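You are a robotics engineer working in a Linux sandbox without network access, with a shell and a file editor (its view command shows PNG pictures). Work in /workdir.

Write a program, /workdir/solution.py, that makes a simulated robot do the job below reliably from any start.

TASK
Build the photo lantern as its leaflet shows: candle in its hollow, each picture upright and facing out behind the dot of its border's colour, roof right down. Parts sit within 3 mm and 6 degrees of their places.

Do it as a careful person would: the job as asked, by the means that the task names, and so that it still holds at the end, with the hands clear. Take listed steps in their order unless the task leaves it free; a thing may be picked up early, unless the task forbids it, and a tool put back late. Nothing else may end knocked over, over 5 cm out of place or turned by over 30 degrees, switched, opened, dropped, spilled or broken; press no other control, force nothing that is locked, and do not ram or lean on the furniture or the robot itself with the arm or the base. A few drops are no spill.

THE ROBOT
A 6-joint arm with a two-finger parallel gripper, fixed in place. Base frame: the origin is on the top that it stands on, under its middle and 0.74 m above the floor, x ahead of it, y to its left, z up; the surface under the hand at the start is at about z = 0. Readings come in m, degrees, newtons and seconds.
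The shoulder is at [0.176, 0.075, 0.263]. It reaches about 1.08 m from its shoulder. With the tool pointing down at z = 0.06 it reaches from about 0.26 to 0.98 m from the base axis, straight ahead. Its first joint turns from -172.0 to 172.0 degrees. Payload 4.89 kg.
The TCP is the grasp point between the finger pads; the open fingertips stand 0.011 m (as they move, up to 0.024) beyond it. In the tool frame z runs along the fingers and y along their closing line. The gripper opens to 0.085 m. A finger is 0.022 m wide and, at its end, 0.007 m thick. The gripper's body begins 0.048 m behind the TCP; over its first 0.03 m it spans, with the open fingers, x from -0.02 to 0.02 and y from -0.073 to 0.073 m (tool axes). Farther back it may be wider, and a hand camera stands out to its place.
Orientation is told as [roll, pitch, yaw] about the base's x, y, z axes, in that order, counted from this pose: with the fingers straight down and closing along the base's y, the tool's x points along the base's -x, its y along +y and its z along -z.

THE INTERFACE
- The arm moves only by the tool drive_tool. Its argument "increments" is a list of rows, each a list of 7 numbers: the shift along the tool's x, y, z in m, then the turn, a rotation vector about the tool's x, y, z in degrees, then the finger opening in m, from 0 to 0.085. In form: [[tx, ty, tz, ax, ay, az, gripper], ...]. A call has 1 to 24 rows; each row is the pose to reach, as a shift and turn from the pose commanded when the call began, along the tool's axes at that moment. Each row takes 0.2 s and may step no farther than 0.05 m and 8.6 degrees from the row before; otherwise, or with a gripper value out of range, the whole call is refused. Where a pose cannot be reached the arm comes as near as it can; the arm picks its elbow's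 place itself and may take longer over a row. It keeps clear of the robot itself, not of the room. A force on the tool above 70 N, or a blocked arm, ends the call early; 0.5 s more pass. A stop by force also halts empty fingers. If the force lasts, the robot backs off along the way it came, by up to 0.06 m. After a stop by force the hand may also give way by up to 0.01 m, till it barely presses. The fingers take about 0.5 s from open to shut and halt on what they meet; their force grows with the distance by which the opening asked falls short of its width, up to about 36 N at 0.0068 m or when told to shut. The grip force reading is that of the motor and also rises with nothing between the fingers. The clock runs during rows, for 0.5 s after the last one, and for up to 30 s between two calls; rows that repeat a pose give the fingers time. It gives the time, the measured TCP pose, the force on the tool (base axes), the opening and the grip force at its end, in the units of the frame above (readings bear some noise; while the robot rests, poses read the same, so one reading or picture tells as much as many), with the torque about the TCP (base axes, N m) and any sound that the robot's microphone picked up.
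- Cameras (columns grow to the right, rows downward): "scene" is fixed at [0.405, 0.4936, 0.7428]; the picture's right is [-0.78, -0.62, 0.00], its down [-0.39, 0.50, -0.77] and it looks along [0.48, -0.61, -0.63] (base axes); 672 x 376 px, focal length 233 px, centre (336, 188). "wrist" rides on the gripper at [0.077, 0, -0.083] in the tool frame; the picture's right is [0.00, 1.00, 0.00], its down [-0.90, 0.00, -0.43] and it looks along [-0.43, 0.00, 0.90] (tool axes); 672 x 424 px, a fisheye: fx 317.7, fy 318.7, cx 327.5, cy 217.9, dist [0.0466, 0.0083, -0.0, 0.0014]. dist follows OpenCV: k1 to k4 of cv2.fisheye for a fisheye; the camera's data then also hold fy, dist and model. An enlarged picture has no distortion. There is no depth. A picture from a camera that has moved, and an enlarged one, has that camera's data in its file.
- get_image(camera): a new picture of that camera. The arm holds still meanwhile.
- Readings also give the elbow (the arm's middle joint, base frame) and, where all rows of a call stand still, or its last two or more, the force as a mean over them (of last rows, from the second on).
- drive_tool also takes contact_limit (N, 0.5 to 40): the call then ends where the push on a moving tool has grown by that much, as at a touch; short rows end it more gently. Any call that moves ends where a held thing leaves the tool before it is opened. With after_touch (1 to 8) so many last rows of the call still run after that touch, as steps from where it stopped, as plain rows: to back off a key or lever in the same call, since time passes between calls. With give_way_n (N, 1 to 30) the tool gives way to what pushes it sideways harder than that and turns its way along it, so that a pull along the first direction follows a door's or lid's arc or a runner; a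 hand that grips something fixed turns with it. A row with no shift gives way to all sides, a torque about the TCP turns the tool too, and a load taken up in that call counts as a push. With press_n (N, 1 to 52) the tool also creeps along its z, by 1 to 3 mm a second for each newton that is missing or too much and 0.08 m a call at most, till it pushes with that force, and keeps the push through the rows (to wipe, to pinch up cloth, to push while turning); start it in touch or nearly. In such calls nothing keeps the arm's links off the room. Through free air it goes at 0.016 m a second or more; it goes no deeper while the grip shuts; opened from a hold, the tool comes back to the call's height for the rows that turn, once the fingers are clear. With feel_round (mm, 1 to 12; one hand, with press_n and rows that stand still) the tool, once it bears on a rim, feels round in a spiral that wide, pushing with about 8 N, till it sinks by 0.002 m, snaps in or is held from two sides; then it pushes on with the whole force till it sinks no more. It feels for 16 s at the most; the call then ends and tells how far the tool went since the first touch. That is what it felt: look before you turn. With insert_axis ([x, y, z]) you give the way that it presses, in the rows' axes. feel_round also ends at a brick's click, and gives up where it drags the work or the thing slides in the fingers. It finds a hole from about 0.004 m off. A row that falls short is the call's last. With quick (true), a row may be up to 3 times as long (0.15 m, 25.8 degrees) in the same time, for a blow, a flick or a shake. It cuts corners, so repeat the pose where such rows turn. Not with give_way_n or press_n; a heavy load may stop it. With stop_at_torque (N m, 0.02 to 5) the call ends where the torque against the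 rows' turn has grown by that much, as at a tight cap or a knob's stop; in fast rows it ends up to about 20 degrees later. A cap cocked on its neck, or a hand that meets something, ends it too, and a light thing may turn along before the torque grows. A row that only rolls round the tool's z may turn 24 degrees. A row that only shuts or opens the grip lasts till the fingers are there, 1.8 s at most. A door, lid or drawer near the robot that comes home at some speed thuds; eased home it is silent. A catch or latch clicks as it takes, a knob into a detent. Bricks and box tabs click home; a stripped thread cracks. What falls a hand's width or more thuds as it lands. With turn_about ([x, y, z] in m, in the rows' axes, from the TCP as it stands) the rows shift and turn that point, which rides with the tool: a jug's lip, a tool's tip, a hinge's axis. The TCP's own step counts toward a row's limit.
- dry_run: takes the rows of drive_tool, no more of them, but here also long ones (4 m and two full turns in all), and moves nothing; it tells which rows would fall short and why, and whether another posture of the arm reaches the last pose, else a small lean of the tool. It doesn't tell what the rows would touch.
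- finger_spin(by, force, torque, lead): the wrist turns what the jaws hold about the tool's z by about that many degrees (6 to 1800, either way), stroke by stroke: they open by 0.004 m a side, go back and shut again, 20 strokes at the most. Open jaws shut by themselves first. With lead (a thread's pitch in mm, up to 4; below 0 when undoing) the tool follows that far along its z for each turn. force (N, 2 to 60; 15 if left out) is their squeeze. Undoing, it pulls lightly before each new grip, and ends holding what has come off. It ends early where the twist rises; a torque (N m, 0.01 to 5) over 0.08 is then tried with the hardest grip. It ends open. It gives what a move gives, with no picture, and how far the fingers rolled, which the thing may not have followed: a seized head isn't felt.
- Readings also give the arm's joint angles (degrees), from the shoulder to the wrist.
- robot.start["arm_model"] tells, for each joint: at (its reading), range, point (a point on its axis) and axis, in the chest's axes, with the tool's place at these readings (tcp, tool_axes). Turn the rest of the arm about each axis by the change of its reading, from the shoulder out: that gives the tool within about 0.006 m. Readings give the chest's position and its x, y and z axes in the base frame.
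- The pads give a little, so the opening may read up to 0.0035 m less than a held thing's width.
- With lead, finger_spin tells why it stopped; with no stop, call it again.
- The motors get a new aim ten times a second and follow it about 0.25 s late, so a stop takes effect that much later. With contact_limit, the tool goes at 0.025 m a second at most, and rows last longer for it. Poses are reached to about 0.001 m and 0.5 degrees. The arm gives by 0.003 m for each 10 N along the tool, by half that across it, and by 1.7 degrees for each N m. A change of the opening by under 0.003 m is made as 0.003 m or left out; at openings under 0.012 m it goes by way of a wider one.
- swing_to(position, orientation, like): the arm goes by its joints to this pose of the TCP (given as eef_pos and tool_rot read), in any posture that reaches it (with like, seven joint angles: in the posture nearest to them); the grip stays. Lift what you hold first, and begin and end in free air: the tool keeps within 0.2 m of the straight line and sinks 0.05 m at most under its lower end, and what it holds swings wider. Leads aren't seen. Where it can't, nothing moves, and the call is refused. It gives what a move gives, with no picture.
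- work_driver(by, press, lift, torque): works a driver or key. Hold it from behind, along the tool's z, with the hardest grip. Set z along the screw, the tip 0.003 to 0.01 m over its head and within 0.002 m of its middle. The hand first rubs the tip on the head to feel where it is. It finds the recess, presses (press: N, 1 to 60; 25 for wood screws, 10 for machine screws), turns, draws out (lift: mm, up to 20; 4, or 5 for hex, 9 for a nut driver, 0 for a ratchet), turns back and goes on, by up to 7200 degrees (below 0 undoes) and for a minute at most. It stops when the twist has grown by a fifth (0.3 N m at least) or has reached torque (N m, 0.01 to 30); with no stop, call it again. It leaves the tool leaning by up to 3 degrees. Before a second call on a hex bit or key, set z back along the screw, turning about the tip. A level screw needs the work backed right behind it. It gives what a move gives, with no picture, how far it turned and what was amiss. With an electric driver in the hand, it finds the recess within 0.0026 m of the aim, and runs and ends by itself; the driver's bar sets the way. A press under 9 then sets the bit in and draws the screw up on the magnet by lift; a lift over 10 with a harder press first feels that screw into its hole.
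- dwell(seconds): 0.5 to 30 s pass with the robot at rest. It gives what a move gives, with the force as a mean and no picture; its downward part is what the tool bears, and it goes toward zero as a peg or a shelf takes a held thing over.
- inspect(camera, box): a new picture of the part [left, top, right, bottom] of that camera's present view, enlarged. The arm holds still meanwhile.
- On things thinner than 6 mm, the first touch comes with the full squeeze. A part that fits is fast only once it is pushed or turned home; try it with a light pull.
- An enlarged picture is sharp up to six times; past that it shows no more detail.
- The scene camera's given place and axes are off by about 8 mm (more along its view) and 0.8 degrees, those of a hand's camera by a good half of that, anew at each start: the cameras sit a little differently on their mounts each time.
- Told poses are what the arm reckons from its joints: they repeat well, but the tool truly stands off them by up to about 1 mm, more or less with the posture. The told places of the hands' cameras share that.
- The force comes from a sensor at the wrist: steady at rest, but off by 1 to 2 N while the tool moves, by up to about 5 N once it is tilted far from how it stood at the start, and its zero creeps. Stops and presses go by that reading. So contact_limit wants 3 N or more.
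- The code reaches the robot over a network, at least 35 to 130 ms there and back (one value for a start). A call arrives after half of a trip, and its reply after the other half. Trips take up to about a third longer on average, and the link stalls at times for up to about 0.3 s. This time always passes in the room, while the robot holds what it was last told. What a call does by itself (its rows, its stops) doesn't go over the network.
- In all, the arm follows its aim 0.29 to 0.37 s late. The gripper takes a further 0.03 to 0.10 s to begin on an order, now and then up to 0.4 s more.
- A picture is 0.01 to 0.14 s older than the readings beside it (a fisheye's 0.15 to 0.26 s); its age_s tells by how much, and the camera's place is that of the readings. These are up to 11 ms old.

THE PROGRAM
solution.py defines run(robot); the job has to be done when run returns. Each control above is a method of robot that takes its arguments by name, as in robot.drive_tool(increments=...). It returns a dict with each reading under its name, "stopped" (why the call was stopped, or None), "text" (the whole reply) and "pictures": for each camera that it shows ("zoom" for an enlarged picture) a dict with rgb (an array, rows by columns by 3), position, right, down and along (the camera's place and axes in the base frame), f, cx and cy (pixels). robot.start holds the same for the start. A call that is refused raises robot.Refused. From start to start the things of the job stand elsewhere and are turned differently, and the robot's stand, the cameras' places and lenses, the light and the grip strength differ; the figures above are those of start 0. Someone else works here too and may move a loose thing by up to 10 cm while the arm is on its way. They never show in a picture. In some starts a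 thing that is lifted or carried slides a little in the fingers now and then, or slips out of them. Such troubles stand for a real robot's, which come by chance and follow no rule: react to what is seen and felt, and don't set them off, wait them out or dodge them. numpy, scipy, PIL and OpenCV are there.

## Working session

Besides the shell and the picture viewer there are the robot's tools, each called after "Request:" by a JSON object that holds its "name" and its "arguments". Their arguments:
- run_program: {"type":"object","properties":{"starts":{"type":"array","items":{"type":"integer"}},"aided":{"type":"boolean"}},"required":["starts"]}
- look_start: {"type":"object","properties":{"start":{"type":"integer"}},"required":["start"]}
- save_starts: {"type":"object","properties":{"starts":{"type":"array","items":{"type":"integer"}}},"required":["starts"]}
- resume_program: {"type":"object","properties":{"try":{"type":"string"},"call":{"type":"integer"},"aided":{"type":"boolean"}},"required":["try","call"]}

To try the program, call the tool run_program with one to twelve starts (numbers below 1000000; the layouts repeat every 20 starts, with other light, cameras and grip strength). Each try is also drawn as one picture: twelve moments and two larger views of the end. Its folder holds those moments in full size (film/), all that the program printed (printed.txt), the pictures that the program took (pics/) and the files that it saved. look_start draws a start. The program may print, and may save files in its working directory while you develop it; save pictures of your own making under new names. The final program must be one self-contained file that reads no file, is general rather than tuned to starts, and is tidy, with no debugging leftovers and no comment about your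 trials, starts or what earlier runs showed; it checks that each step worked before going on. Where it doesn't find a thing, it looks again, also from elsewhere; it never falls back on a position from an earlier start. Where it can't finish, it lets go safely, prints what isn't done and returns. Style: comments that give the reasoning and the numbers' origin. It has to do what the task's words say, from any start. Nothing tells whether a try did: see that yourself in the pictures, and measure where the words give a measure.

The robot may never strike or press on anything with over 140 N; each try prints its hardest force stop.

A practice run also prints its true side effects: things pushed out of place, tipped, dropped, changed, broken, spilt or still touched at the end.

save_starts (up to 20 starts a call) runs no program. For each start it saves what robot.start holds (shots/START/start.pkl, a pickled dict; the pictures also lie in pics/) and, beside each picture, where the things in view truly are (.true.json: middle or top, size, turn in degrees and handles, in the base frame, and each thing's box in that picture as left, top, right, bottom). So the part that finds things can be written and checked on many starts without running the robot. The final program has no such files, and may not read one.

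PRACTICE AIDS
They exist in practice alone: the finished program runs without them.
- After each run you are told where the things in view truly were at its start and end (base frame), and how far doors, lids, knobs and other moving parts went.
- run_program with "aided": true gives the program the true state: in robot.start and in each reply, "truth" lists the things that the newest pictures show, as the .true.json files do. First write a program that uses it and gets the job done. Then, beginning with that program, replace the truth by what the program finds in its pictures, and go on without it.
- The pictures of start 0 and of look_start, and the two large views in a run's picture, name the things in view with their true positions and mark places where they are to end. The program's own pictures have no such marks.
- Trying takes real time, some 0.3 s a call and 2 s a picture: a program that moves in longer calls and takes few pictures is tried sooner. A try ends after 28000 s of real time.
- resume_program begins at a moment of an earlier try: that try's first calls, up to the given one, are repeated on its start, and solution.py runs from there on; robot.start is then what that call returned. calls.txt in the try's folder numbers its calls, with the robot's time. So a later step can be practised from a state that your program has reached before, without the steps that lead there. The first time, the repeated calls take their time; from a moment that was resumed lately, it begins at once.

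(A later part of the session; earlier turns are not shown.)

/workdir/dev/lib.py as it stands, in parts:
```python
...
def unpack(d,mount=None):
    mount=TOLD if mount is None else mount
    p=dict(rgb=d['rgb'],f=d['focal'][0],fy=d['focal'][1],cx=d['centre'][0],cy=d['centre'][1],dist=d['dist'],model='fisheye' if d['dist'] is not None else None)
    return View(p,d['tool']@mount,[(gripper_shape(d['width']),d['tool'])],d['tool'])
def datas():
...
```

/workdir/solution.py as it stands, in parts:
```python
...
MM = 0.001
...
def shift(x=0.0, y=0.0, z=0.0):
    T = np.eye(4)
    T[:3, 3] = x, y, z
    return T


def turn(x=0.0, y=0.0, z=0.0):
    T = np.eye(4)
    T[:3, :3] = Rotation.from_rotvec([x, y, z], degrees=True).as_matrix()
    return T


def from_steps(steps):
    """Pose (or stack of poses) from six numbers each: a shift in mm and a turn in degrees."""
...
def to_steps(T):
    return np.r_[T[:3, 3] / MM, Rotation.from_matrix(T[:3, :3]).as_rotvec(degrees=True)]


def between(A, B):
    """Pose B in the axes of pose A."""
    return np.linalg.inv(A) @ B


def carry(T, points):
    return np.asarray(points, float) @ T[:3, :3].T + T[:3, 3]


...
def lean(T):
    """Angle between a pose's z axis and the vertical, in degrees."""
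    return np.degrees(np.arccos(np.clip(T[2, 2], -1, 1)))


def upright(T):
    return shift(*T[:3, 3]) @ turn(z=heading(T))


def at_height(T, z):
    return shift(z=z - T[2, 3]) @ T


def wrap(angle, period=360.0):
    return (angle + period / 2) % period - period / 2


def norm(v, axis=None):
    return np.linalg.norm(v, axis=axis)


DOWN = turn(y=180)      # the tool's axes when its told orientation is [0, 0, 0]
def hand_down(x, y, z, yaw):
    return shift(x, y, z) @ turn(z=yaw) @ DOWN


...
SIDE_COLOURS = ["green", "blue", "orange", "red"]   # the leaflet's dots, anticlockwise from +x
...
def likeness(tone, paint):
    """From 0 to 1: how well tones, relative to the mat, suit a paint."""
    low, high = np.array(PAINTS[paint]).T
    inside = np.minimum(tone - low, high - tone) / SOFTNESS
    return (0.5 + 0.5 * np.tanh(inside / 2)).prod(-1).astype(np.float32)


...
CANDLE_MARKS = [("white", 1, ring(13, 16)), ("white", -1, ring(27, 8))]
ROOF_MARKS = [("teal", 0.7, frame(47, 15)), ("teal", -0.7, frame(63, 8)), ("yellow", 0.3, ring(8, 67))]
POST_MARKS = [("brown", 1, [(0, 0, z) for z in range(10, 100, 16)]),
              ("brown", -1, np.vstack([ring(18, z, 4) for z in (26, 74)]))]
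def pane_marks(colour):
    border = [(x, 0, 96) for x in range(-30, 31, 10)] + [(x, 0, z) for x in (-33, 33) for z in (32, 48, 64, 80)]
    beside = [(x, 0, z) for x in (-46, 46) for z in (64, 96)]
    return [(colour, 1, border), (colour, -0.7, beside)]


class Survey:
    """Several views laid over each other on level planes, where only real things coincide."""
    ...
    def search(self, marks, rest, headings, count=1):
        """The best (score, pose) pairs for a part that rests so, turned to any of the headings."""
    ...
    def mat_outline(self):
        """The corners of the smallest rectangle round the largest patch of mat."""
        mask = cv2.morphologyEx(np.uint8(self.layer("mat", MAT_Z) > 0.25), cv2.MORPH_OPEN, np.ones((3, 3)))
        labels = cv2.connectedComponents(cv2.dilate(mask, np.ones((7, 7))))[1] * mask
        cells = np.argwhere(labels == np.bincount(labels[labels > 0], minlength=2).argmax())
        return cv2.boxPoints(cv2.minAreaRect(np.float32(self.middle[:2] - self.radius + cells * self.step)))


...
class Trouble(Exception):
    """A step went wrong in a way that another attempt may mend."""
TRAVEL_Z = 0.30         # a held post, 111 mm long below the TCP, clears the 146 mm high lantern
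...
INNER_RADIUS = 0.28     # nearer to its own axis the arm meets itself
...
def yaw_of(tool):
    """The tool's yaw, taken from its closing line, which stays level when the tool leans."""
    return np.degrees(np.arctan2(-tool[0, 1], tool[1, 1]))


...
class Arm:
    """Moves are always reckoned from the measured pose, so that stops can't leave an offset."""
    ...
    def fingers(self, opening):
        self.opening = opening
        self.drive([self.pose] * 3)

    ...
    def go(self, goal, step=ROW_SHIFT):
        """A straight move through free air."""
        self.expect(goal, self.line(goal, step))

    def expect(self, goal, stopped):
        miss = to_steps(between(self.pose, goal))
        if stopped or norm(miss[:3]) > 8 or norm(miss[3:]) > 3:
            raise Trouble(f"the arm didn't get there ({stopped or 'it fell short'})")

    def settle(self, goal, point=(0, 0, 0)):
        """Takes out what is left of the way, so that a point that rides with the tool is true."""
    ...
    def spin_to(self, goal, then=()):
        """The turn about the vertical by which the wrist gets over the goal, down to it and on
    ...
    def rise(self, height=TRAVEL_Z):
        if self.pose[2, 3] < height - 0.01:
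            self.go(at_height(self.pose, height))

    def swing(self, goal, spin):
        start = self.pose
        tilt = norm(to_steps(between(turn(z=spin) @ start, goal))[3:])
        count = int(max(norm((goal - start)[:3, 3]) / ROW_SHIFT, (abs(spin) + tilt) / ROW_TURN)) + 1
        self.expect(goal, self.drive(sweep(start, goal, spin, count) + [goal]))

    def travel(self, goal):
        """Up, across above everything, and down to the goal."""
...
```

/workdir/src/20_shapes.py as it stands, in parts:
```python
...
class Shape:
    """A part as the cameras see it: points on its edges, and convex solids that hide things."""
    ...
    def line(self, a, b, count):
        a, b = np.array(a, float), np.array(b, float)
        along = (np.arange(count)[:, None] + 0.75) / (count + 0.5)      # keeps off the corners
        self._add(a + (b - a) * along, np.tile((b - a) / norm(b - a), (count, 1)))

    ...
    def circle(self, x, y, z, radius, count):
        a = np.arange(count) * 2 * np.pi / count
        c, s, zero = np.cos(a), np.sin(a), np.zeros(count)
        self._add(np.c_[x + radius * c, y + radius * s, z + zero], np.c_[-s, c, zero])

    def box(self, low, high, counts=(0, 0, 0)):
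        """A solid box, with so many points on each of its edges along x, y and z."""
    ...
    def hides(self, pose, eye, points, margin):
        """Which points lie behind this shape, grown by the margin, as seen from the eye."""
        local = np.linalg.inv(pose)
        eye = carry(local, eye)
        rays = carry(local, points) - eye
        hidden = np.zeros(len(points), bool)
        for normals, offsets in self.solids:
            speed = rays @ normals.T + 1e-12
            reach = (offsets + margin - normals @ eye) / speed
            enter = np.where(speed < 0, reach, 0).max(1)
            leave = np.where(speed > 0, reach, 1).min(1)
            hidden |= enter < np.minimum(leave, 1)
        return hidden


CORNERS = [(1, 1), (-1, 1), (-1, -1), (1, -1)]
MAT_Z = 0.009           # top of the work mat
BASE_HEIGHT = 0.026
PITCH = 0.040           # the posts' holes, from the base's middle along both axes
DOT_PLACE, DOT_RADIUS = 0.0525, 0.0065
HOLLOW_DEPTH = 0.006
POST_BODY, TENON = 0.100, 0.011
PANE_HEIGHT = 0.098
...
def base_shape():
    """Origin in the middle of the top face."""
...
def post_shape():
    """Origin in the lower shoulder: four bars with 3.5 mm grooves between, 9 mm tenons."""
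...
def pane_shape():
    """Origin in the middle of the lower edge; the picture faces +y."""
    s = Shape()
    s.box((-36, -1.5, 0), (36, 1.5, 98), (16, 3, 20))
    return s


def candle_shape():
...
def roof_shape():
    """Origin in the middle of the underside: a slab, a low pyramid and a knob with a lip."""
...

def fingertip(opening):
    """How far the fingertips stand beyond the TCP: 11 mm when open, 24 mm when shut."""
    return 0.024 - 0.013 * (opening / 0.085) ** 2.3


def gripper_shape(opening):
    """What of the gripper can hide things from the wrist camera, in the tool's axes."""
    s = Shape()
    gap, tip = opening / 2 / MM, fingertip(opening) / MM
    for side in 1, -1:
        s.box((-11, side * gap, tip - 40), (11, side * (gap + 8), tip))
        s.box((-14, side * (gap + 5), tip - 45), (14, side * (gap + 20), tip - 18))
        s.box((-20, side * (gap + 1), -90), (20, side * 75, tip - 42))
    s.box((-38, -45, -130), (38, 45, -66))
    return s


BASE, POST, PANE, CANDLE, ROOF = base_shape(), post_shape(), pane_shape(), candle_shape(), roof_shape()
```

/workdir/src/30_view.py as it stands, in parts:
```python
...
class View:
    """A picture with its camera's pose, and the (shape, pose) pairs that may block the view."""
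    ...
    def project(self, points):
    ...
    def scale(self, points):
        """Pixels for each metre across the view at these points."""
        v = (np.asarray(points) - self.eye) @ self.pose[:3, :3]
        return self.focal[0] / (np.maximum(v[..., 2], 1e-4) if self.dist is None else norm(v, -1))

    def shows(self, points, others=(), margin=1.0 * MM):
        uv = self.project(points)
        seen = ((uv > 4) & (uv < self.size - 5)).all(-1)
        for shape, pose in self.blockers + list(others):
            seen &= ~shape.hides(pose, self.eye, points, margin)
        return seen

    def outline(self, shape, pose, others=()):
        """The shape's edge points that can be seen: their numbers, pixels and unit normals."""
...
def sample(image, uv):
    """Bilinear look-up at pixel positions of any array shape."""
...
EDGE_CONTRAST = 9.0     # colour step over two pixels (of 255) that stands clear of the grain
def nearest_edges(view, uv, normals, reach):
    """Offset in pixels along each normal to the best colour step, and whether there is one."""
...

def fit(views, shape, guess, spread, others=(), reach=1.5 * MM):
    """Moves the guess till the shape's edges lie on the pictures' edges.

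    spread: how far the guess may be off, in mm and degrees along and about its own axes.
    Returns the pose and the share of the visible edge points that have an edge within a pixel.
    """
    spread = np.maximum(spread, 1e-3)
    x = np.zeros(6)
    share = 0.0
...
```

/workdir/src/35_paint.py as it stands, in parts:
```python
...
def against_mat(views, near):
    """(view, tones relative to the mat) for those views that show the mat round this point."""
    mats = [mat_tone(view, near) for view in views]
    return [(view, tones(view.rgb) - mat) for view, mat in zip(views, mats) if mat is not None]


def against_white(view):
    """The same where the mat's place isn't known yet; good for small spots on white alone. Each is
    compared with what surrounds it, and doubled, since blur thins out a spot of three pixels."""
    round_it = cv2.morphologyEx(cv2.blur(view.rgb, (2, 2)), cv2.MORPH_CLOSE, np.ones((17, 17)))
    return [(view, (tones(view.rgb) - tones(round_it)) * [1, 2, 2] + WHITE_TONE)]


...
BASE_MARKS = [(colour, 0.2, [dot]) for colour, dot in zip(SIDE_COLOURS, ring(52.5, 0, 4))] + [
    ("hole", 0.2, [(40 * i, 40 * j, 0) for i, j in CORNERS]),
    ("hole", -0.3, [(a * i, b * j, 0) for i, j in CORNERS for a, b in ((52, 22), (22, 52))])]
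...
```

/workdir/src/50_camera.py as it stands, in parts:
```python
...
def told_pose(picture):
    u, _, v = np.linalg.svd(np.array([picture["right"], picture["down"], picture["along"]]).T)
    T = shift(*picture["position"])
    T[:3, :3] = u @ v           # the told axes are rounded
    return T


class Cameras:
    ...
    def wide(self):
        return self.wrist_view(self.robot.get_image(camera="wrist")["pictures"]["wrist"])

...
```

```bash
cd /workdir; python3 - <<'E'
s=open('src/20_shapes.py').read()
s=s.replace('''        return hidden

''','''        return hidden

    def distance(self, pose, points):
        """How far the nearest of the points is from this shape, at the least."""
        local = carry(np.linalg.inv(pose), points)
        return min((local @ normals.T - offsets).max(1).min() for normals, offsets in self.solids)

''',1)
s=s.replace('''def fingertip(opening):''','''def block(half_x, half_y, bottom, top):
    s = Shape()
    s.box((-half_x, -half_y, bottom), (half_x, half_y, top), (8, 4, 0))
    return s


def fingertip(opening):''')
s=s.replace('''def gripper_shape(opening):
    """What of the gripper can hide things from the wrist camera, in the tool's axes."""
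''','''def hand_shape(opening, camera=False):
    """The gripper in the tool's axes: pads, links and body; if asked, with the camera on its stalk."""
''')
s=s.replace('''    s.box((-38, -45, -130), (38, 45, -66))
''','''    s.box((-38, -45, -200), (38, 45, -66))
    s.box((-62, -22, -125), (-38, 22, -76))
    if camera:
        s.box((38, -20, -120), (104, 20, -72))
''')
s=s.replace('''BASE, POST, PANE, CANDLE, ROOF = base_shape(), post_shape(), pane_shape(), candle_shape(), roof_shape()
''','''BASE, POST, PANE, CANDLE, ROOF = base_shape(), post_shape(), pane_shape(), candle_shape(), roof_shape()
RACK = block(27, 27, -14, -1.5)     # what of the rack is round one post, whichever way it runs
STAND = block(49, 14, 0, 16)
''')
s=s.replace('''BASE_HEIGHT = 0.026
''','''BASE_TOP = 0.035
RACK_TOP = 0.023
''')
open('src/20_shapes.py','w').write(s)

s=open('src/30_view.py').read()
a=s.index('def fit(')
s=s[:a]+'''def nudged(guess, axes, steps):
    """The guess, moved by steps (mm and degrees) along and about the given axes."""
    return axes @ from_steps(steps) @ between(axes, guess)


def fit(view, shape, guess, spread, others=(), axes=None, reach=1.5 * MM):
    """Moves the guess till the shape's edges lie on the picture's edges.

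    spread: how far the guess may be off, in mm and degrees, in its own axes or those given.
    Returns the pose and the share of the visible edge points that have an edge within a pixel.
    """
    axes = guess if axes is None else axes
    spread = np.maximum(spread, 1e-3)
    x, share = np.zeros(6), 0.0
    for stage in 1, 0.6, 0.35, 0.2, 0.1, 0.1:
        pose = nudged(guess, axes, x)
        index, uv, normals = view.outline(shape, pose, others)
        if len(index) < 12:
            return guess, 0.0
        pixels = max(1.5, stage * reach * view.scale(pose[:3, 3]))
        offset, ok = nearest_edges(view, uv, normals, pixels)
        share = np.mean(ok & (abs(offset) < 1))
        points, goal = shape.points[index[ok]], ((uv * normals).sum(1) + offset)[ok]

        def misses(x):
            uv = view.project(carry(nudged(guess, axes, x), points))
            return ((uv * normals[ok]).sum(1) - goal) / (pixels / 4)

        for _ in range(4):      # Gauss-Newton with Cauchy weights, held by the guess's spread
            r = misses(x)
            J = np.array([misses(x + 1e-3 * e) - r for e in np.eye(6)]).T / 1e-3
            JW = J.T / (1 + r ** 2) / 4         # neighbouring points share much of their error
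            x = x - np.linalg.solve(JW @ J + np.diag(spread ** -2.0), JW @ r + x / spread ** 2)
    return nudged(guess, axes, x), share


def match(view, shape, guesses, limits, spread, others=(), axes=None):
    """Like fit, from farther off: first tries every step within the limits (mm and degrees)."""
    # Steps of 1 mm, or of the turn that moves the farthest point so far; a few thousand at most.
    pivot = guesses[0] if axes is None else axes
    lever = norm(carry(between(pivot, guesses[0]), shape.points) * [1, 1, limits[3] + limits[4] > 0], 1).max()
    steps = np.repeat([1.0, np.degrees(MM / lever)], 3)
    coarse = 1.0
    while np.prod(2 * (limits // (steps * coarse)) + 1) > 8000:
        coarse *= 1.15
    ticks = [np.arange(-(limit // step), limit // step + 1) * step for limit, step in zip(limits, steps * coarse)]
    moves = np.stack(np.meshgrid(*ticks), -1).reshape(-1, 6)
    width = max(1.0, 0.45 * coarse * MM * view.scale(guesses[0][:3, 3]))
    soft = cv2.GaussianBlur(view.rgb, (0, 0), 0.7 * width)
    ranked = []
    for guess in guesses:
        index, _, normals = view.outline(shape, guess, others)
        if len(index) >= 12:
            poses = nudged(guess, guess if axes is None else axes, moves)
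            uv = view.project(shape.points[index] @ poses[:, :3, :3].transpose(0, 2, 1) + poses[:, None, :3, 3])
            change = norm(sample(soft, uv + width * normals) - sample(soft, uv - width * normals), -1)
            merit = (change / (change + 2 * EDGE_CONTRAST)).mean(1)
            ranked += [(merit[k], poses[k]) for k in np.argsort(-merit)[:4]]
    starts = [guesses[0]] + [pose for _, pose in sorted(ranked, key=lambda r: -r[0])[:4]]
    fits = [fit(view, shape, start, spread, others, axes, coarse * 1.2 * MM) for start in starts]
    return max(fits, key=lambda f: f[1])

'''
open('src/30_view.py','w').write(s)

s=open('src/50_camera.py').read()
s=s.replace('gripper_shape','hand_shape')
s=s.rstrip('\n')+'''

    def scene(self):
        picture = self.robot.get_image(camera="scene")["pictures"]["scene"]
        return View(picture, told_pose(picture))

    def learn_mount(self, sightings, base):
        """Finds the camera's true place on the hand from (view, base pose fitted in it) pairs.
        Returns the base's pose, and what is left of the views' disagreement, in mm."""
        def misses(x):
            mount, truth = from_steps(x[:6]) @ self.mount, base @ from_steps(x[6:])
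            left = []
            for view, seen in sightings:
                moved = view.pose @ between(view.tool @ mount, truth)
                gap = view.project(carry(moved, BASE.points)) - view.project(carry(seen, BASE.points))
                left.append(gap.ravel() / view.scale(seen[:3, 3]) / MM)
            return np.concatenate(left)

        best = least_squares(misses, np.zeros(12))
        self.mount = from_steps(best.x[:6]) @ self.mount
        return upright(base @ from_steps(best.x[6:])), np.sqrt(np.mean(best.fun ** 2))

'''
open('src/50_camera.py','w').write(s)
E
sed -i 's/gripper_shape/hand_shape/' dev/lib.py
cat > src/60_parts.py <<'E'

# ---------------------------------------------------------------------------------------------
# The parts: how each is found, held and put in.
# ---------------------------------------------------------------------------------------------

QUARTERS = (0, 90, 180, 270)


class Part:
    holder = None               # the shape of what it stands in at first
    rest = shift(z=MAT_Z)       # how it stands, but for its place and heading
    posts = ()                  # the posts that guide it in
    push = 5                    # N at which lowering ends; a part slides in the fingers at 16 N

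    def __init__(self, name, seat):
        self.name = name
        self.seat = seat        # its place, in the base's axes
        self.pose = None        # where it was last seen loose
        self.home = None        # where it stood at first
        self.built = None       # where it was last seen in the lantern, in the base's axes


class Candle(Part):
    shape, marks, headings = CANDLE, CANDLE_MARKS, [0]
    middle, size = 0.012, 0.024
    width, opening = 0.038, 0.056
    grip_height = 0.030         # leaves the fingertips 8 mm up, clear of the 6 mm deep hollow's rim
    grip_turns = seat_turns = range(0, 360, 30)
    entry = HOLLOW_DEPTH        # how far above its seat it first meets the lantern
    loose_spread = [2, 2, 0.7, 0.1, 0.1, 0]


class Post(Part):
    shape, marks, headings, holder, rest = POST, POST_MARKS, [0], RACK, shift(z=RACK_TOP)
    middle, size = 0.06, 0.045
    width, opening = 0.014, 0.036
    grip_height = POST_BODY
    grip_turns = seat_turns = QUARTERS
    entry = TENON
    loose_spread = [2, 2, 0.7, 0.5, 0.5, 3]


class Pane(Part):
    shape, headings, holder = PANE, range(0, 180, 5), STAND
    middle, size = 0.06, 0.055
    width, opening = 0.003, 0.028
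    grip_height = PANE_HEIGHT
    grip_turns, seat_turns = (0, 180), (0,)
    entry = POST_BODY + TENON
    loose_spread = [2, 1, 0.5, 1.5, 0.1, 1]     # it leans by about 2 degrees in its stand

    def __init__(self, colour, posts):
        side = turn(z=90 * SIDE_COLOURS.index(colour) - 90) @ shift(y=PITCH)
        super().__init__(f"{colour} pane", side)
        self.marks = pane_marks(colour)
        self.posts = [post for post in posts if norm((post.seat - side)[:3, 3]) < 1.5 * PITCH]


class Roof(Part):
    shape, marks, headings = ROOF, ROOF_MARKS, range(0, 90, 5)
    middle, size = 0.03, 0.075
    width, opening = 0.032, 0.054
    grip_height = 0.062
    grip_turns = seat_turns = QUARTERS
    entry = TENON
    loose_spread = [2, 2, 0.7, 0.1, 0.1, 1]

    def __init__(self, posts):
        super().__init__("roof", shift(z=POST_BODY))
        self.posts = posts


def leaflet():
    """The parts in the order of the leaflet's steps 2 to 8."""
    posts = [Post(f"post {n + 1}", shift(i * PITCH, j * PITCH)) for n, (i, j) in enumerate(CORNERS)]
    panes = [Pane(colour, posts) for colour in ("blue", "orange", "green", "red")]
    return [Candle("candle", shift(z=-HOLLOW_DEPTH)), *posts, *panes, Roof(posts)]

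E
cat > src/70_build.py <<'E'

# ---------------------------------------------------------------------------------------------
# Building.
# ---------------------------------------------------------------------------------------------

SURVEY_Z = 0.38         # from here one wide picture takes in the whole mat
SEEN = 0.5              # share of a shape's edges that must match; bare mat gives under 0.3
BASE_SPREAD = [2, 2, 0.7, 0.05, 0.05, 1]


def facing(point):
    """The yaw that puts the last joint near the middle of its range at this place."""
    return np.degrees(np.arctan2(point[1], point[0])) - 15


def with_margin(tool):
    """Poses round this one that must be in reach too, to leave room for corrections."""
    inward = -0.01 * tool[:2, 3] / norm(tool[:2, 3])
    return [tool @ turn(z=5), tool @ turn(z=-5), shift(*inward, -0.006) @ tool]


class Builder:
    def __init__(self, robot):
        self.arm = Arm(robot)
        self.cameras = Cameras(robot, self.arm)
        self.parts = leaflet()
        self.base = None        # the base's pose
        self.mat = None         # the mat's corners
        self.held = None        # the part in the fingers
        self.grip = None        # its pose in the tool's axes

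    # ----- What is where -----

    def things(self, but=None):
        """(shape, pose) of all that is known to stand on the mat."""
        found = [(BASE, self.base)]
        for part in self.parts:
            if part.holder and part.home is not None:
                found.append((part.holder, part.home))
            if part is not but and part is not self.held:
                pose = part.pose if part.built is None else self.base @ part.built
                found += [] if pose is None else [(part.shape, pose)]
        return found

    def close_up(self, point, half):
        view = self.cameras.close_up(point, half)
        if self.held:
            view.blockers.append((self.held.shape, view.tool @ self.grip))
        return view

    def find_base(self):
        """Follows the likeliest sighting of the four dots, till the wrist camera confirms one."""
        def sightings(view):
            survey = Survey(against_white(view), np.zeros(2), 0.9, 0.004)
            found = survey.search(BASE_MARKS, shift(z=BASE_TOP), range(0, 360, 6), 3)
            return [(score, pose) for score, pose in found if INNER_RADIUS < norm(pose[:2, 3]) < 0.85]

        leads, tried = [], []
        for _ in range(10):
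            leads += sightings(self.cameras.scene()) + sightings(self.cameras.wide())
            leads = [lead for lead in leads if all(norm((lead[1] - T)[:2, 3]) > 0.03 for T in tried)]
            score, guess = max(leads, key=lambda lead: lead[0], default=(0, None))
            if score < 0.75:        # the base gives about 0.95, the leaflet's drawings about 0.6
                here = self.arm.pose
                goals = [hand_down(*here[:2, 3], SURVEY_Z, yaw_of(here) + spin) for spin in (80, 120)]
                self.arm.travel(next(goal for goal in goals if self.arm.spin_to(goal) is not None))
                continue
            self.arm.travel(hand_down(*guess[:2, 3], TRAVEL_Z + 0.03, facing(guess[:2, 3])))
            guess = max(sightings(self.cameras.wide()), key=lambda lead: lead[0], default=(0, guess))[1]
            self.base, share = match(self.close_up(guess[:3, 3], 0.09), BASE, [guess],
                                     [6, 6, 12, 0, 0, 5], [3, 3, 10, 1, 1, 2])
            if share > 0.7:
                return
            tried.append(guess)
        raise Trouble("the base is nowhere to be seen")

    def calibrate(self):
        """The wrist camera sits up to 12 mm off its told place and the holes allow about 1 mm,
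        so its true place is worked out from views of the base, turned and leaning all ways."""
        sightings, middle = [], self.base[:3, 3]
        for spin, roll, pitch in ((-135, 0, 0), (-90, 15, 15), (-45, -15, 0), (0, 0, -20),
                                  (45, 15, 0), (90, -15, -15), (135, 0, 15)):
            goal = hand_down(*middle[:2], 0.185, facing(middle) + spin) @ turn(roll, pitch)
            spin = self.arm.spin_to(goal)
            if spin is None:
                continue
            if sightings:
                self.arm.swing(goal, spin)
            else:
                self.arm.travel(goal)
            view = self.close_up(middle, 0.085)
            seen, share = match(view, BASE, [at_height(upright(self.base), BASE_TOP)],
                                [24, 24, 12, 0, 0, 0], [8, 8, 8, 2, 2, 3])
            seen, share = fit(view, BASE, seen, [8, 8, 8, 2, 2, 3])
            if share < 0.7:
                raise Trouble("the base isn't where it was")
            sightings.append((view, seen))
        self.base, misfit = self.cameras.learn_mount(sightings, upright(self.base))
        if len(sightings) < 4 or misfit > 0.6:      # mm; agreeing views leave 0.1 to 0.3
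            raise Trouble("the views of the base disagree")

    def survey(self):
        """Looks at the mat from four sides and finds the base and all loose parts anew."""
        middle, views = self.base[:3, 3], []
        spins = (135, 45, -45, -135) if self.arm.reading["joint angles"][-1] < 0 else (-135, -45, 45, 135)
        for spin in spins:
            goal = hand_down(*middle[:2], SURVEY_Z, facing(middle) + spin) @ shift(x=0.1)
            if self.arm.spin_to(goal) is not None:
                self.arm.travel(goal)
                views.append(self.cameras.wide())
        survey = Survey(against_mat(views, middle), middle, 0.55, 0.003)
        if self.mat is None:
            self.mat = survey.mat_outline()
        whites = Survey([pair for view in views for pair in against_white(view)], middle, 0.2, 0.003)
        _, base = whites.search(BASE_MARKS, shift(z=middle[2]), range(0, 360, 3))[0]
        gap = to_steps(between(self.base, base))
        if norm(gap[:2]) > 6 or abs(gap[5]) > 6:
            self.base = base
        loose = [part for part in self.parts if part.built is None and part is not self.held]
        taken = [self.base @ part.built for part in self.parts if isinstance(part, Post) and part.built is not None]
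        for part in loose:
            found = survey.search(part.marks, part.rest, part.headings, 6)
            if isinstance(part, Post):
                found = [f for f in found if all(norm((f[1] - T)[:2, 3]) > 0.025 for T in taken)]
                taken.append(found[0][1])
            score, pose = found[0]
            part.pose = self.orient(part, pose, survey) if score > 0.33 else None
            if part.home is None:
                part.home = part.pose

    def orient(self, part, pose, survey):
        """Settles what the marks leave open: which face of a pane is which, how a post is turned."""
        if isinstance(part, Post):      # a first guess; close-ups try all other headings too
            return pose @ turn(z=np.degrees(np.arctan2(*(self.mat[1] - self.mat[0])[::-1])))
        if isinstance(part, Pane):
            points = carry(pose, [(x * MM, 0, z * MM) for x in range(-20, 21, 5) for z in range(30, 81, 5)])
            votes = 0
            for view, tone in survey.views:     # a back is at least 0.7 plain, a picture under 0.2
                side = (view.eye - points[0]) @ pose[:3, 1] / norm(view.eye - points[0])
                plain = likeness(sample(np.float32(tone), view.project(points)), "plain")
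                votes += (abs(side) > 0.15) * side * (view.shows(points) * (0.45 - plain)).sum()
            return pose @ turn(z=0 if votes > 0 else 180)
        return pose

    def locate(self, part, rough):
        """Takes a close-up of a loose part and fits its shape."""
        view = self.close_up(carry(part.pose, [0, 0, part.middle]), part.size + 0.015 * rough)
        spins = (0, 15, -15, 30, -30, 45) if rough and isinstance(part, Post) else (0,)
        limits = [14, 14, 0, 0, 0, 6 * (len(part.headings) > 1)] if rough else [2, 2, 0, 0, 0, 0]
        pose, share = match(view, part.shape, [part.pose @ turn(z=spin) for spin in spins],
                            limits, part.loose_spread, self.things(but=part)[1:])
        if share < SEEN:
            raise Trouble(f"the {part.name} isn't where it was")
        part.pose = pose

    def locate_base(self, view, rough):
        limits = [8, 8, 0, 0, 0, 4] if rough else [2, 2, 0, 0, 0, 0]
        pose, share = match(view, BASE, [self.base], limits, BASE_SPREAD, self.things()[1:])
        if share < SEEN:
            raise Trouble("the base isn't where it was")
        self.base = upright(pose)

    def locate_posts(self, view, posts):
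        """A post has play in its hole, so its top may stand a millimetre or more aside."""
        for post in posts:
            pose, share = fit(view, POST, self.base @ post.built, [0.2, 0.2, 0.2, 1, 1, 2], self.things(but=post))
            if share > SEEN:
                post.built = between(self.base, pose)

    def locate_held(self, view):
        """The flat pads fix all but a slide across or along them and a turn between them."""
        part = self.held
        bare = View.__new__(View)
        bare.__dict__.update(view.__dict__, blockers=view.blockers[:1])
        pose, share = match(bare, part.shape, [view.tool @ self.grip], [6, 0, 12, 0, 6, 0],
                            [1.5, 0.5, 2, 0.4, 1.5, 0.5], self.things(), view.tool)
        if share < SEEN:
            raise Trouble(f"the {part.name} can't be made out in the fingers")
        self.grip = between(view.tool, pose)
        view.blockers[-1] = part.shape, pose

    # ----- Choosing how to hold the hand -----

    def awkwardness(self, tool, part):
        """A cost for a pose of the hand: for passing near other things, and for holding the camera
        out beyond the mat, where the leaflet stands. Infinite if it would touch."""
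        points = np.vstack([carry(pose, shape.points) for shape, pose in self.things(but=part)])
        room = hand_shape(part.opening, camera=True).distance(tool, points) / MM
        if room < 1:
            return np.inf
        outside = -cv2.pointPolygonTest(self.mat, tuple(carry(tool, [0.1, 0, -0.09])[:2]), True) / MM
        return 3 * max(0, 15 - room) + 0.5 * max(0, outside + 10)

    def seat(self, part):
        """The part's place in the room; a pane or the roof is aimed at its posts' tops as they are."""
        if not part.posts:
            return self.base @ part.seat
        meant = np.array([carry(between(part.seat, post.seat), [0, 0, POST_BODY])[:2] for post in part.posts])
        seen = np.array([carry(between(part.seat, post.built), [0, 0, POST_BODY + 0.005])[:2] for post in part.posts])
        off = seen.mean(0) - meant.mean(0)
        twist = np.angle(np.vdot(meant @ [1, 1j], (seen - off) @ [1, 1j]), deg=True)
        return self.base @ part.seat @ shift(*off) @ turn(z=twist)

    def seat_options(self, part, grip):
        """(cost, turn) for each way round that the part fits, the handiest first."""
        tools = {spin: self.seat(part) @ turn(z=spin) @ np.linalg.inv(grip) for spin in part.seat_turns}
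        costs = [(self.awkwardness(tool, part) + 0.03 * abs(wrap(yaw_of(tool) - facing(tool[:2, 3]))), spin, tool)
                 for spin, tool in tools.items()]
        return sorted((option for option in costs if option[0] < np.inf), key=lambda option: option[0])

    def can_reach(self, tool):
        return self.arm.spin_to(tool, with_margin(tool)) is not None

    def choose_grasp(self, part):
        """The tool's pose in the part's axes. Near the robot the hand has to lean between the pads."""
        options = []
        for spin, pitch in itertools.product(part.grip_turns, (0, 12, -12, 24, -24)):
            grasp = turn(z=spin) @ shift(z=part.grip_height) @ DOWN @ turn(y=pitch)
            tool, seats = part.pose @ grasp, self.seat_options(part, np.linalg.inv(grasp))
            cost = self.awkwardness(tool, part) + abs(pitch) + 0.03 * abs(wrap(yaw_of(tool) - facing(tool[:2, 3])))
            if seats and cost < np.inf:
                options.append((cost + seats[0][0], grasp, seats))
        for _, grasp, seats in sorted(options, key=lambda option: option[0]):
            if self.can_reach(part.pose @ grasp) and any(self.can_reach(tool) for _, _, tool in seats):
                return grasp
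        raise Trouble(f"there is no way to take the {part.name}")

    # ----- The steps -----

    def check_hold(self):
        # The pads give, so the opening reads a little under the part's width.
        if self.held and not max(0.001, self.held.width - 0.004) < self.arm.width < self.held.width + 0.002:
            part, self.held = self.held, None
            raise Trouble(f"the {part.name} isn't in the fingers")

    def pick(self, part):
        if part.pose is None:
            raise Trouble(f"the {part.name} is nowhere to be seen")
        arm, grasp = self.arm, self.choose_grasp(part)
        arm.opening = part.opening
        arm.travel(at_height(part.pose @ grasp, TRAVEL_Z))
        self.locate(part, rough=True)
        above = shift(z=0.05)
        arm.go(above @ part.pose @ grasp)
        self.locate(part, rough=False)
        tool = part.pose @ grasp
        arm.go(shift(z=0.04) @ tool)
        arm.settle(shift(z=0.04) @ tool)
        arm.expect(tool, arm.line(tool, step=0.005, contact_limit=6))
        arm.settle(tool)
        arm.fingers(0)
        self.held, self.grip = part, between(arm.pose, part.pose)
        self.check_hold()
        arm.go(shift(*0.025 * part.pose[:3, 2]) @ arm.pose, step=0.006)     # straight out of its holder
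        self.check_hold()

    def tool_at(self, part, spin, height):
        """The tool's pose that holds the part so far above its place."""
        return shift(z=height) @ self.seat(part) @ turn(z=spin) @ np.linalg.inv(self.grip)

    def height(self, part):
        """How far the held part is above its place."""
        return (self.arm.pose @ self.grip)[2, 3] - self.seat(part)[2, 3]

    def sight(self, part):
        """One close-up of the held part and its place, so that the camera's errors cancel."""
        tip = (self.arm.pose @ self.grip)[:3, 3]
        view = self.close_up((tip + self.base[:3, 3]) / 2 + [0, 0, 0.025], 0.085)
        self.locate_held(view)
        self.locate_base(view, rough=False)
        self.locate_posts(view, part.posts)

    def place(self, part):
        arm = self.arm
        spin = next((spin for _, spin, tool in self.seat_options(part, self.grip) if self.can_reach(tool)), None)
        if spin is None:
            raise Trouble(f"the {part.name}'s place is out of reach")
        arm.travel(at_height(self.tool_at(part, spin, 0), TRAVEL_Z))
        self.check_hold()
        self.locate_held(self.close_up(carry(arm.pose @ self.grip, [0, 0, part.middle]), part.size + 0.015))
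        self.locate_base(self.close_up(self.base[:3, 3], 0.09), rough=True)
        for attempt in range(4):
            arm.go(self.tool_at(part, spin, part.entry + 0.008))
            self.check_hold()
            self.sight(part)
            arm.go(self.tool_at(part, spin, part.entry + 0.003), step=0.005)
            arm.settle(self.tool_at(part, spin, part.entry + 0.003), self.grip[:3, 3])
            self.lower(part)
            if self.height(part) > 0.002 and attempt > 0:
                arm.drive([arm.pose] * 3, press_n=8, feel_round=3)
            self.check_hold()
            if abs(self.height(part)) < 0.002:
                return
            arm.go(shift(z=part.entry + 0.008 - self.height(part)) @ arm.pose, step=0.01)
        raise Trouble(f"the {part.name} doesn't go in")

    def lower(self, part):
        """Straight down till it touches: slowly at the mouth and at the bottom, since the arm
        stops 0.3 s late and then presses with 3 N for each millimetre."""
        arm = self.arm
        stages = [(part.entry - 0.018, 0.002), (0.006, 0.005)] if part.entry > 0.03 else []
        for height, step in stages + [(-0.005, 0.002)]:
            if arm.line(shift(z=height - self.height(part)) @ arm.pose, step, contact_limit=part.push):
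                return

    def let_go(self, part):
        self.arm.fingers(part.opening)
        self.held = None
        self.arm.go(shift(z=0.05) @ self.arm.pose, step=0.015)

    def check(self, part):
        """Looks at the lantern from above and measures the part that was put in."""
        self.arm.go(hand_down(*self.base[:2, 3], 0.26, yaw_of(self.arm.pose)))
        view = self.close_up(carry(self.base, [0, 0, part.seat[2, 3] + part.middle]), 0.09)
        part.built = part.seat
        self.locate_base(view, rough=False)
        pose, share = match(view, part.shape, [self.base @ part.seat], [2, 2, 8, 0, 0, 0],
                            [1, 1, 2, 1, 1, 2 * (part.shape is not CANDLE)], self.things(but=part))
        miss = to_steps(between(self.base @ part.seat, pose))
        if share < SEEN or norm(miss[:3]) > 3 or norm(miss[3:]) > 6:
            part.built = None
            raise Trouble(f"the {part.name} isn't in its place")
        self.locate_posts(view, [p for p in self.parts if isinstance(p, Post) and p.built is not None])

    def install(self, part):
        if self.held is not part:
            self.pick(part)
        self.place(part)
        self.let_go(part)
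        self.check(part)

    def regroup(self):
        """After trouble: up and out of the way, and a fresh look at everything."""
        try:
            self.check_hold()
        except Trouble as trouble:
            print(trouble)
        if not self.held:
            self.arm.fingers(max(self.arm.opening, 0.03))
        self.arm.rise()
        self.survey()

    def prepare(self):
        self.arm.rise()
        self.find_base()
        self.calibrate()
        self.survey()


def persist(step, mend, tries):
    """Runs a step till it works, mending things before each new try. Returns whether it did."""
    for attempt in range(tries):
        try:
            if attempt:
                mend()
            step()
            return True
        except Trouble as trouble:
            print(trouble)
    return False


def run(robot):
    builder = Builder(robot)
    if persist(builder.prepare, lambda: None, 3):
        for part in builder.parts:
            if not persist(lambda: builder.install(part), builder.regroup, 4):
                break
    missing = [part.name for part in builder.parts if part.built is None]
    print("Not done: " + ", ".join(missing) if missing else "The lantern is built.")
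    builder.arm.rise()
E
cat > dev/debug.py <<'E'

# ======== development hooks ========
import pickle,sys,traceback
np.set_printoptions(suppress=True,linewidth=200,precision=2)
_log=open('log.txt','w'); _st=dict(n=0,b=None,clock=0,depth=0)
def LOG(*a): print('%6.1f'%_st['clock'],*a,file=_log); _log.flush()
_names={id(v):k for k,v in dict(BASE=BASE,POST=POST,PANE=PANE,CANDLE=CANDLE,ROOF=ROOF).items()}
def _draw(view,shape,pose,others):
    if not hasattr(view,'tag'): view.tag='x'
    im=_ims.setdefault(view.tag,view.rgb[...,::-1].astype(np.uint8).copy())
    for u in view.outline(shape,pose,others)[1]: cv2.circle(im,tuple(np.int32(u*16)),14,(255,0,255),-1,cv2.LINE_AA,4)
    cv2.imwrite('v%s.jpg'%view.tag,im,[cv2.IMWRITE_JPEG_QUALITY,88])
_ims={}
_wv=Cameras.wrist_view
def wv(self,p):
    v=_wv(self,p); _st['n']+=1; v.tag='%03d'%_st['n']; _ims.clear()
    cv2.imwrite('v%s.jpg'%v.tag,p['rgb'][...,::-1],[cv2.IMWRITE_JPEG_QUALITY,88])
    pickle.dump(dict(tool=v.tool,focal=v.focal,centre=v.centre,dist=v.dist,width=self.arm.width,mount=self.mount),open('v%s.pkl'%v.tag,'wb')); return v
Cameras.wrist_view=wv
def _wrapfit(f,name):
    def g(view,shape,guess,*a,**k):
        _st['depth']+=1
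        try: pose,share=f(view,shape,guess,*a,**k)
        finally: _st['depth']-=1
        if not _st['depth']:
            g0=guess[0] if name=='match' else guess; a2=a[1:] if name=='match' else a
            oth=a2[1] if len(a2)>1 else (); ax=a2[2] if len(a2)>2 and a2[2] is not None else g0
            d=to_steps(between(ax,pose@np.linalg.inv(g0)@ax))
            LOG('   ',name,getattr(view,'tag',''),sys._getframe(1).f_code.co_name,_names.get(id(shape)),d,'share %.2f'%share,'n',len(view.outline(shape,pose,oth)[0])); _draw(view,shape,pose,oth)
        return pose,share
    return g
fit=_wrapfit(fit,'fit'); match=_wrapfit(match,'match')
_drive=Arm.drive
def drive(self,poses,**o):
    r=_drive(self,poses,**o); _st['clock']=self.reading['clock']; l=self.reading
    extra=[x for x in l['text'].split('\n') if 'sound' in x or 'heard' in x or 'went' in x]
    if r or o or extra: LOG('      drive',sys._getframe(2).f_code.co_name,o,'left',to_steps(between(self.pose,poses[-1])),'F',l['force'],'w',l['grip_width'],(r or '')[:110],extra)
    return r
Arm.drive=drive
def _wrapm(name):
    f=getattr(Builder,name)
    def g(self,*a,**k):
        _st['b']=self; LOG(name,*[x.name for x in a if isinstance(x,Part)])
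        if name=='lower': LOG('    aim error',to_steps(between(self.seat(a[0]),self.arm.pose@self.grip)))
        try: r=f(self,*a,**k)
        except Trouble as e: LOG('  !! TROUBLE in',name,e,'at',to_steps(self.arm.pose)[:3]); raise
        if name=='lower': LOG('    height %.1f'%(self.height(a[0])*1000),to_steps(between(self.seat(a[0]),self.arm.pose@self.grip)))
        if name=='pick': LOG('    grip',to_steps(self.grip@np.linalg.inv(between(turn(z=0),np.eye(4))))[:3],'w',self.arm.width,'lean %.1f'%(180-lean(self.arm.pose)),'j7',self.arm.reading['joint angles'][-1])
        if name=='calibrate': LOG('    mount',to_steps(between(self.cameras.told_mount,self.cameras.mount)),'base',to_steps(self.base))
        if name=='survey': LOG('    base',to_steps(self.base),[(p.name,None if p.pose is None else to_steps(p.pose).round().tolist()) for p in self.parts if p.built is None])
        return r
    setattr(Builder,name,g)
for _n in 'find_base calibrate survey pick place lower let_go check regroup'.split(): _wrapm(_n)
E
cat > dev/mk.sh <<'E'
#!/bin/bash
cd /workdir; cat src/[1-8]*.py > solution.py
[ "$1" = final ] || cat dev/debug.py >> solution.py
python3 -c "import ast;ast.parse(open('solution.py').read())"; wc -l solution.py
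E
chmod +x dev/mk.sh; dev/mk.sh
```

```text
1212 solution.py
```

Request:
{"name": "run_program", "arguments": {"starts": [0]}}

```text
start 0: the program ran to its end; ended at 527 s after 371 calls; force stops 0; side effects: lantern lake is still touched; picture: runs/017_start0/film.png
truly, at the start (base frame, m): plaster lantern base middle [0.48, 0.009, 0.022], turned 47.0 degrees; battery candle middle [0.56, 0.161, 0.027], turned -50.0 degrees; grooved post middle [0.749, 0.213, 0.073], turned -135.0 degrees; grooved post middle [0.711, 0.175, 0.073], turned -135.0 degrees; grooved post middle [0.672, 0.136, 0.073], turned -135.0 degrees; grooved post middle [0.634, 0.098, 0.073], turned -135.0 degrees; lake pane middle [0.323, -0.268, 0.058], turned -135.0 degrees; sunset pane middle [0.408, -0.183, 0.058], turned -135.0 degrees; daisy pane middle [0.326, -0.101, 0.058], turned -135.0 degrees; poppy pane middle [0.241, -0.186, 0.058], turned -135.0 degrees; lantern roof middle [0.603, 0.244, 0.043], turned -135.0 degrees; photo lantern leaflet middle [0.701, -0.186, 0.133], turned -136.0 degrees
truly, at the end (base frame, m): plaster lantern base middle [0.478, 0.008, 0.022], turned 48.0 degrees; battery candle middle [0.479, 0.008, 0.047], turned -122.0 degrees; grooved post middle [0.422, 0.005, 0.085], turned -132.0 degrees; grooved post middle [0.535, 0.011, 0.085], turned -132.0 degrees; grooved post middle [0.524, 0.117, 0.029], turned 135.0 degrees; grooved post middle [0.482, -0.048, 0.085], turned -132.0 degrees; lake pane middle [0.568, 0.061, 0.363], turned 31.0 degrees; sunset pane middle [0.407, -0.182, 0.058], turned -135.0 degrees; daisy pane middle [0.326, -0.101, 0.058], turned -135.0 degrees; poppy pane middle [0.241, -0.186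, 0.058], turned -135.0 degrees; lantern roof middle [0.603, 0.244, 0.043], turned -135.0 degrees; photo lantern project board middle [0.479, 0.007, 0.013], turned -135.0 degrees; photo lantern leaflet middle [0.701, -0.186, 0.133], turned -136.0 degrees
the blue pane isn't in its place
the blue pane doesn't go in
the blue pane doesn't go in
the blue pane's place is out of reach
Not done: blue pane, orange pane, green pane, red pane, roof
```

```bash
cd /workdir; ls; wc -l src/*.py dev/*.py; cat dev/mk.sh; ls runs/017_start0 | head -30; wc -l runs/017_start0/log.txt
```

```text
dev
pics
runs
shots
solution.py
src
start0
view
   82 src/10_geom.py
  161 src/20_shapes.py
  137 src/30_view.py
  142 src/35_paint.py
  131 src/40_arm.py
   57 src/50_camera.py
   78 src/60_parts.py
  371 src/70_build.py
   53 dev/debug.py
   35 dev/e1.py
   57 dev/e2.py
   35 dev/e3.py
   22 dev/g1.py
   18 dev/g2.py
   35 dev/g3.py
   30 dev/g4.py
   23 dev/lib.py
   49 dev/lib0.py
   13 dev/m.py
   20 dev/mont.py
   12 dev/t1.py
   21 dev/t2.py
   29 dev/t3.py
   16 dev/t4.py
   10 dev/t5.py
   31 dev/t6.py
    8 dev/t7.py
   12 dev/t8.py
   11 dev/truths.py
   66 dev/vis0.py
   22 dev/x_exp.py
   38 dev/x_lib.py
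 1825 total
#!/bin/bash
cd /workdir; cat src/[1-8]*.py > solution.py
[ "$1" = final ] || cat dev/debug.py >> solution.py
python3 -c "import ast;ast.parse(open('solution.py').read())"; wc -l solution.py
calls.txt
film
film.png
log.txt
pics
printed.txt
solution.py
v001.jpg
v001.pkl
v002.jpg
v002.pkl
v003.jpg
v003.pkl
v004.jpg
v004.pkl
v005.jpg
v005.pkl
v006.jpg
v006.pkl
v007.jpg
v007.pkl
v008.jpg
v008.pkl
v009.jpg
v009.pkl
v010.jpg
v010.pkl
v011.jpg
v011.pkl
v012.jpg
244 runs/017_start0/log.txt
```

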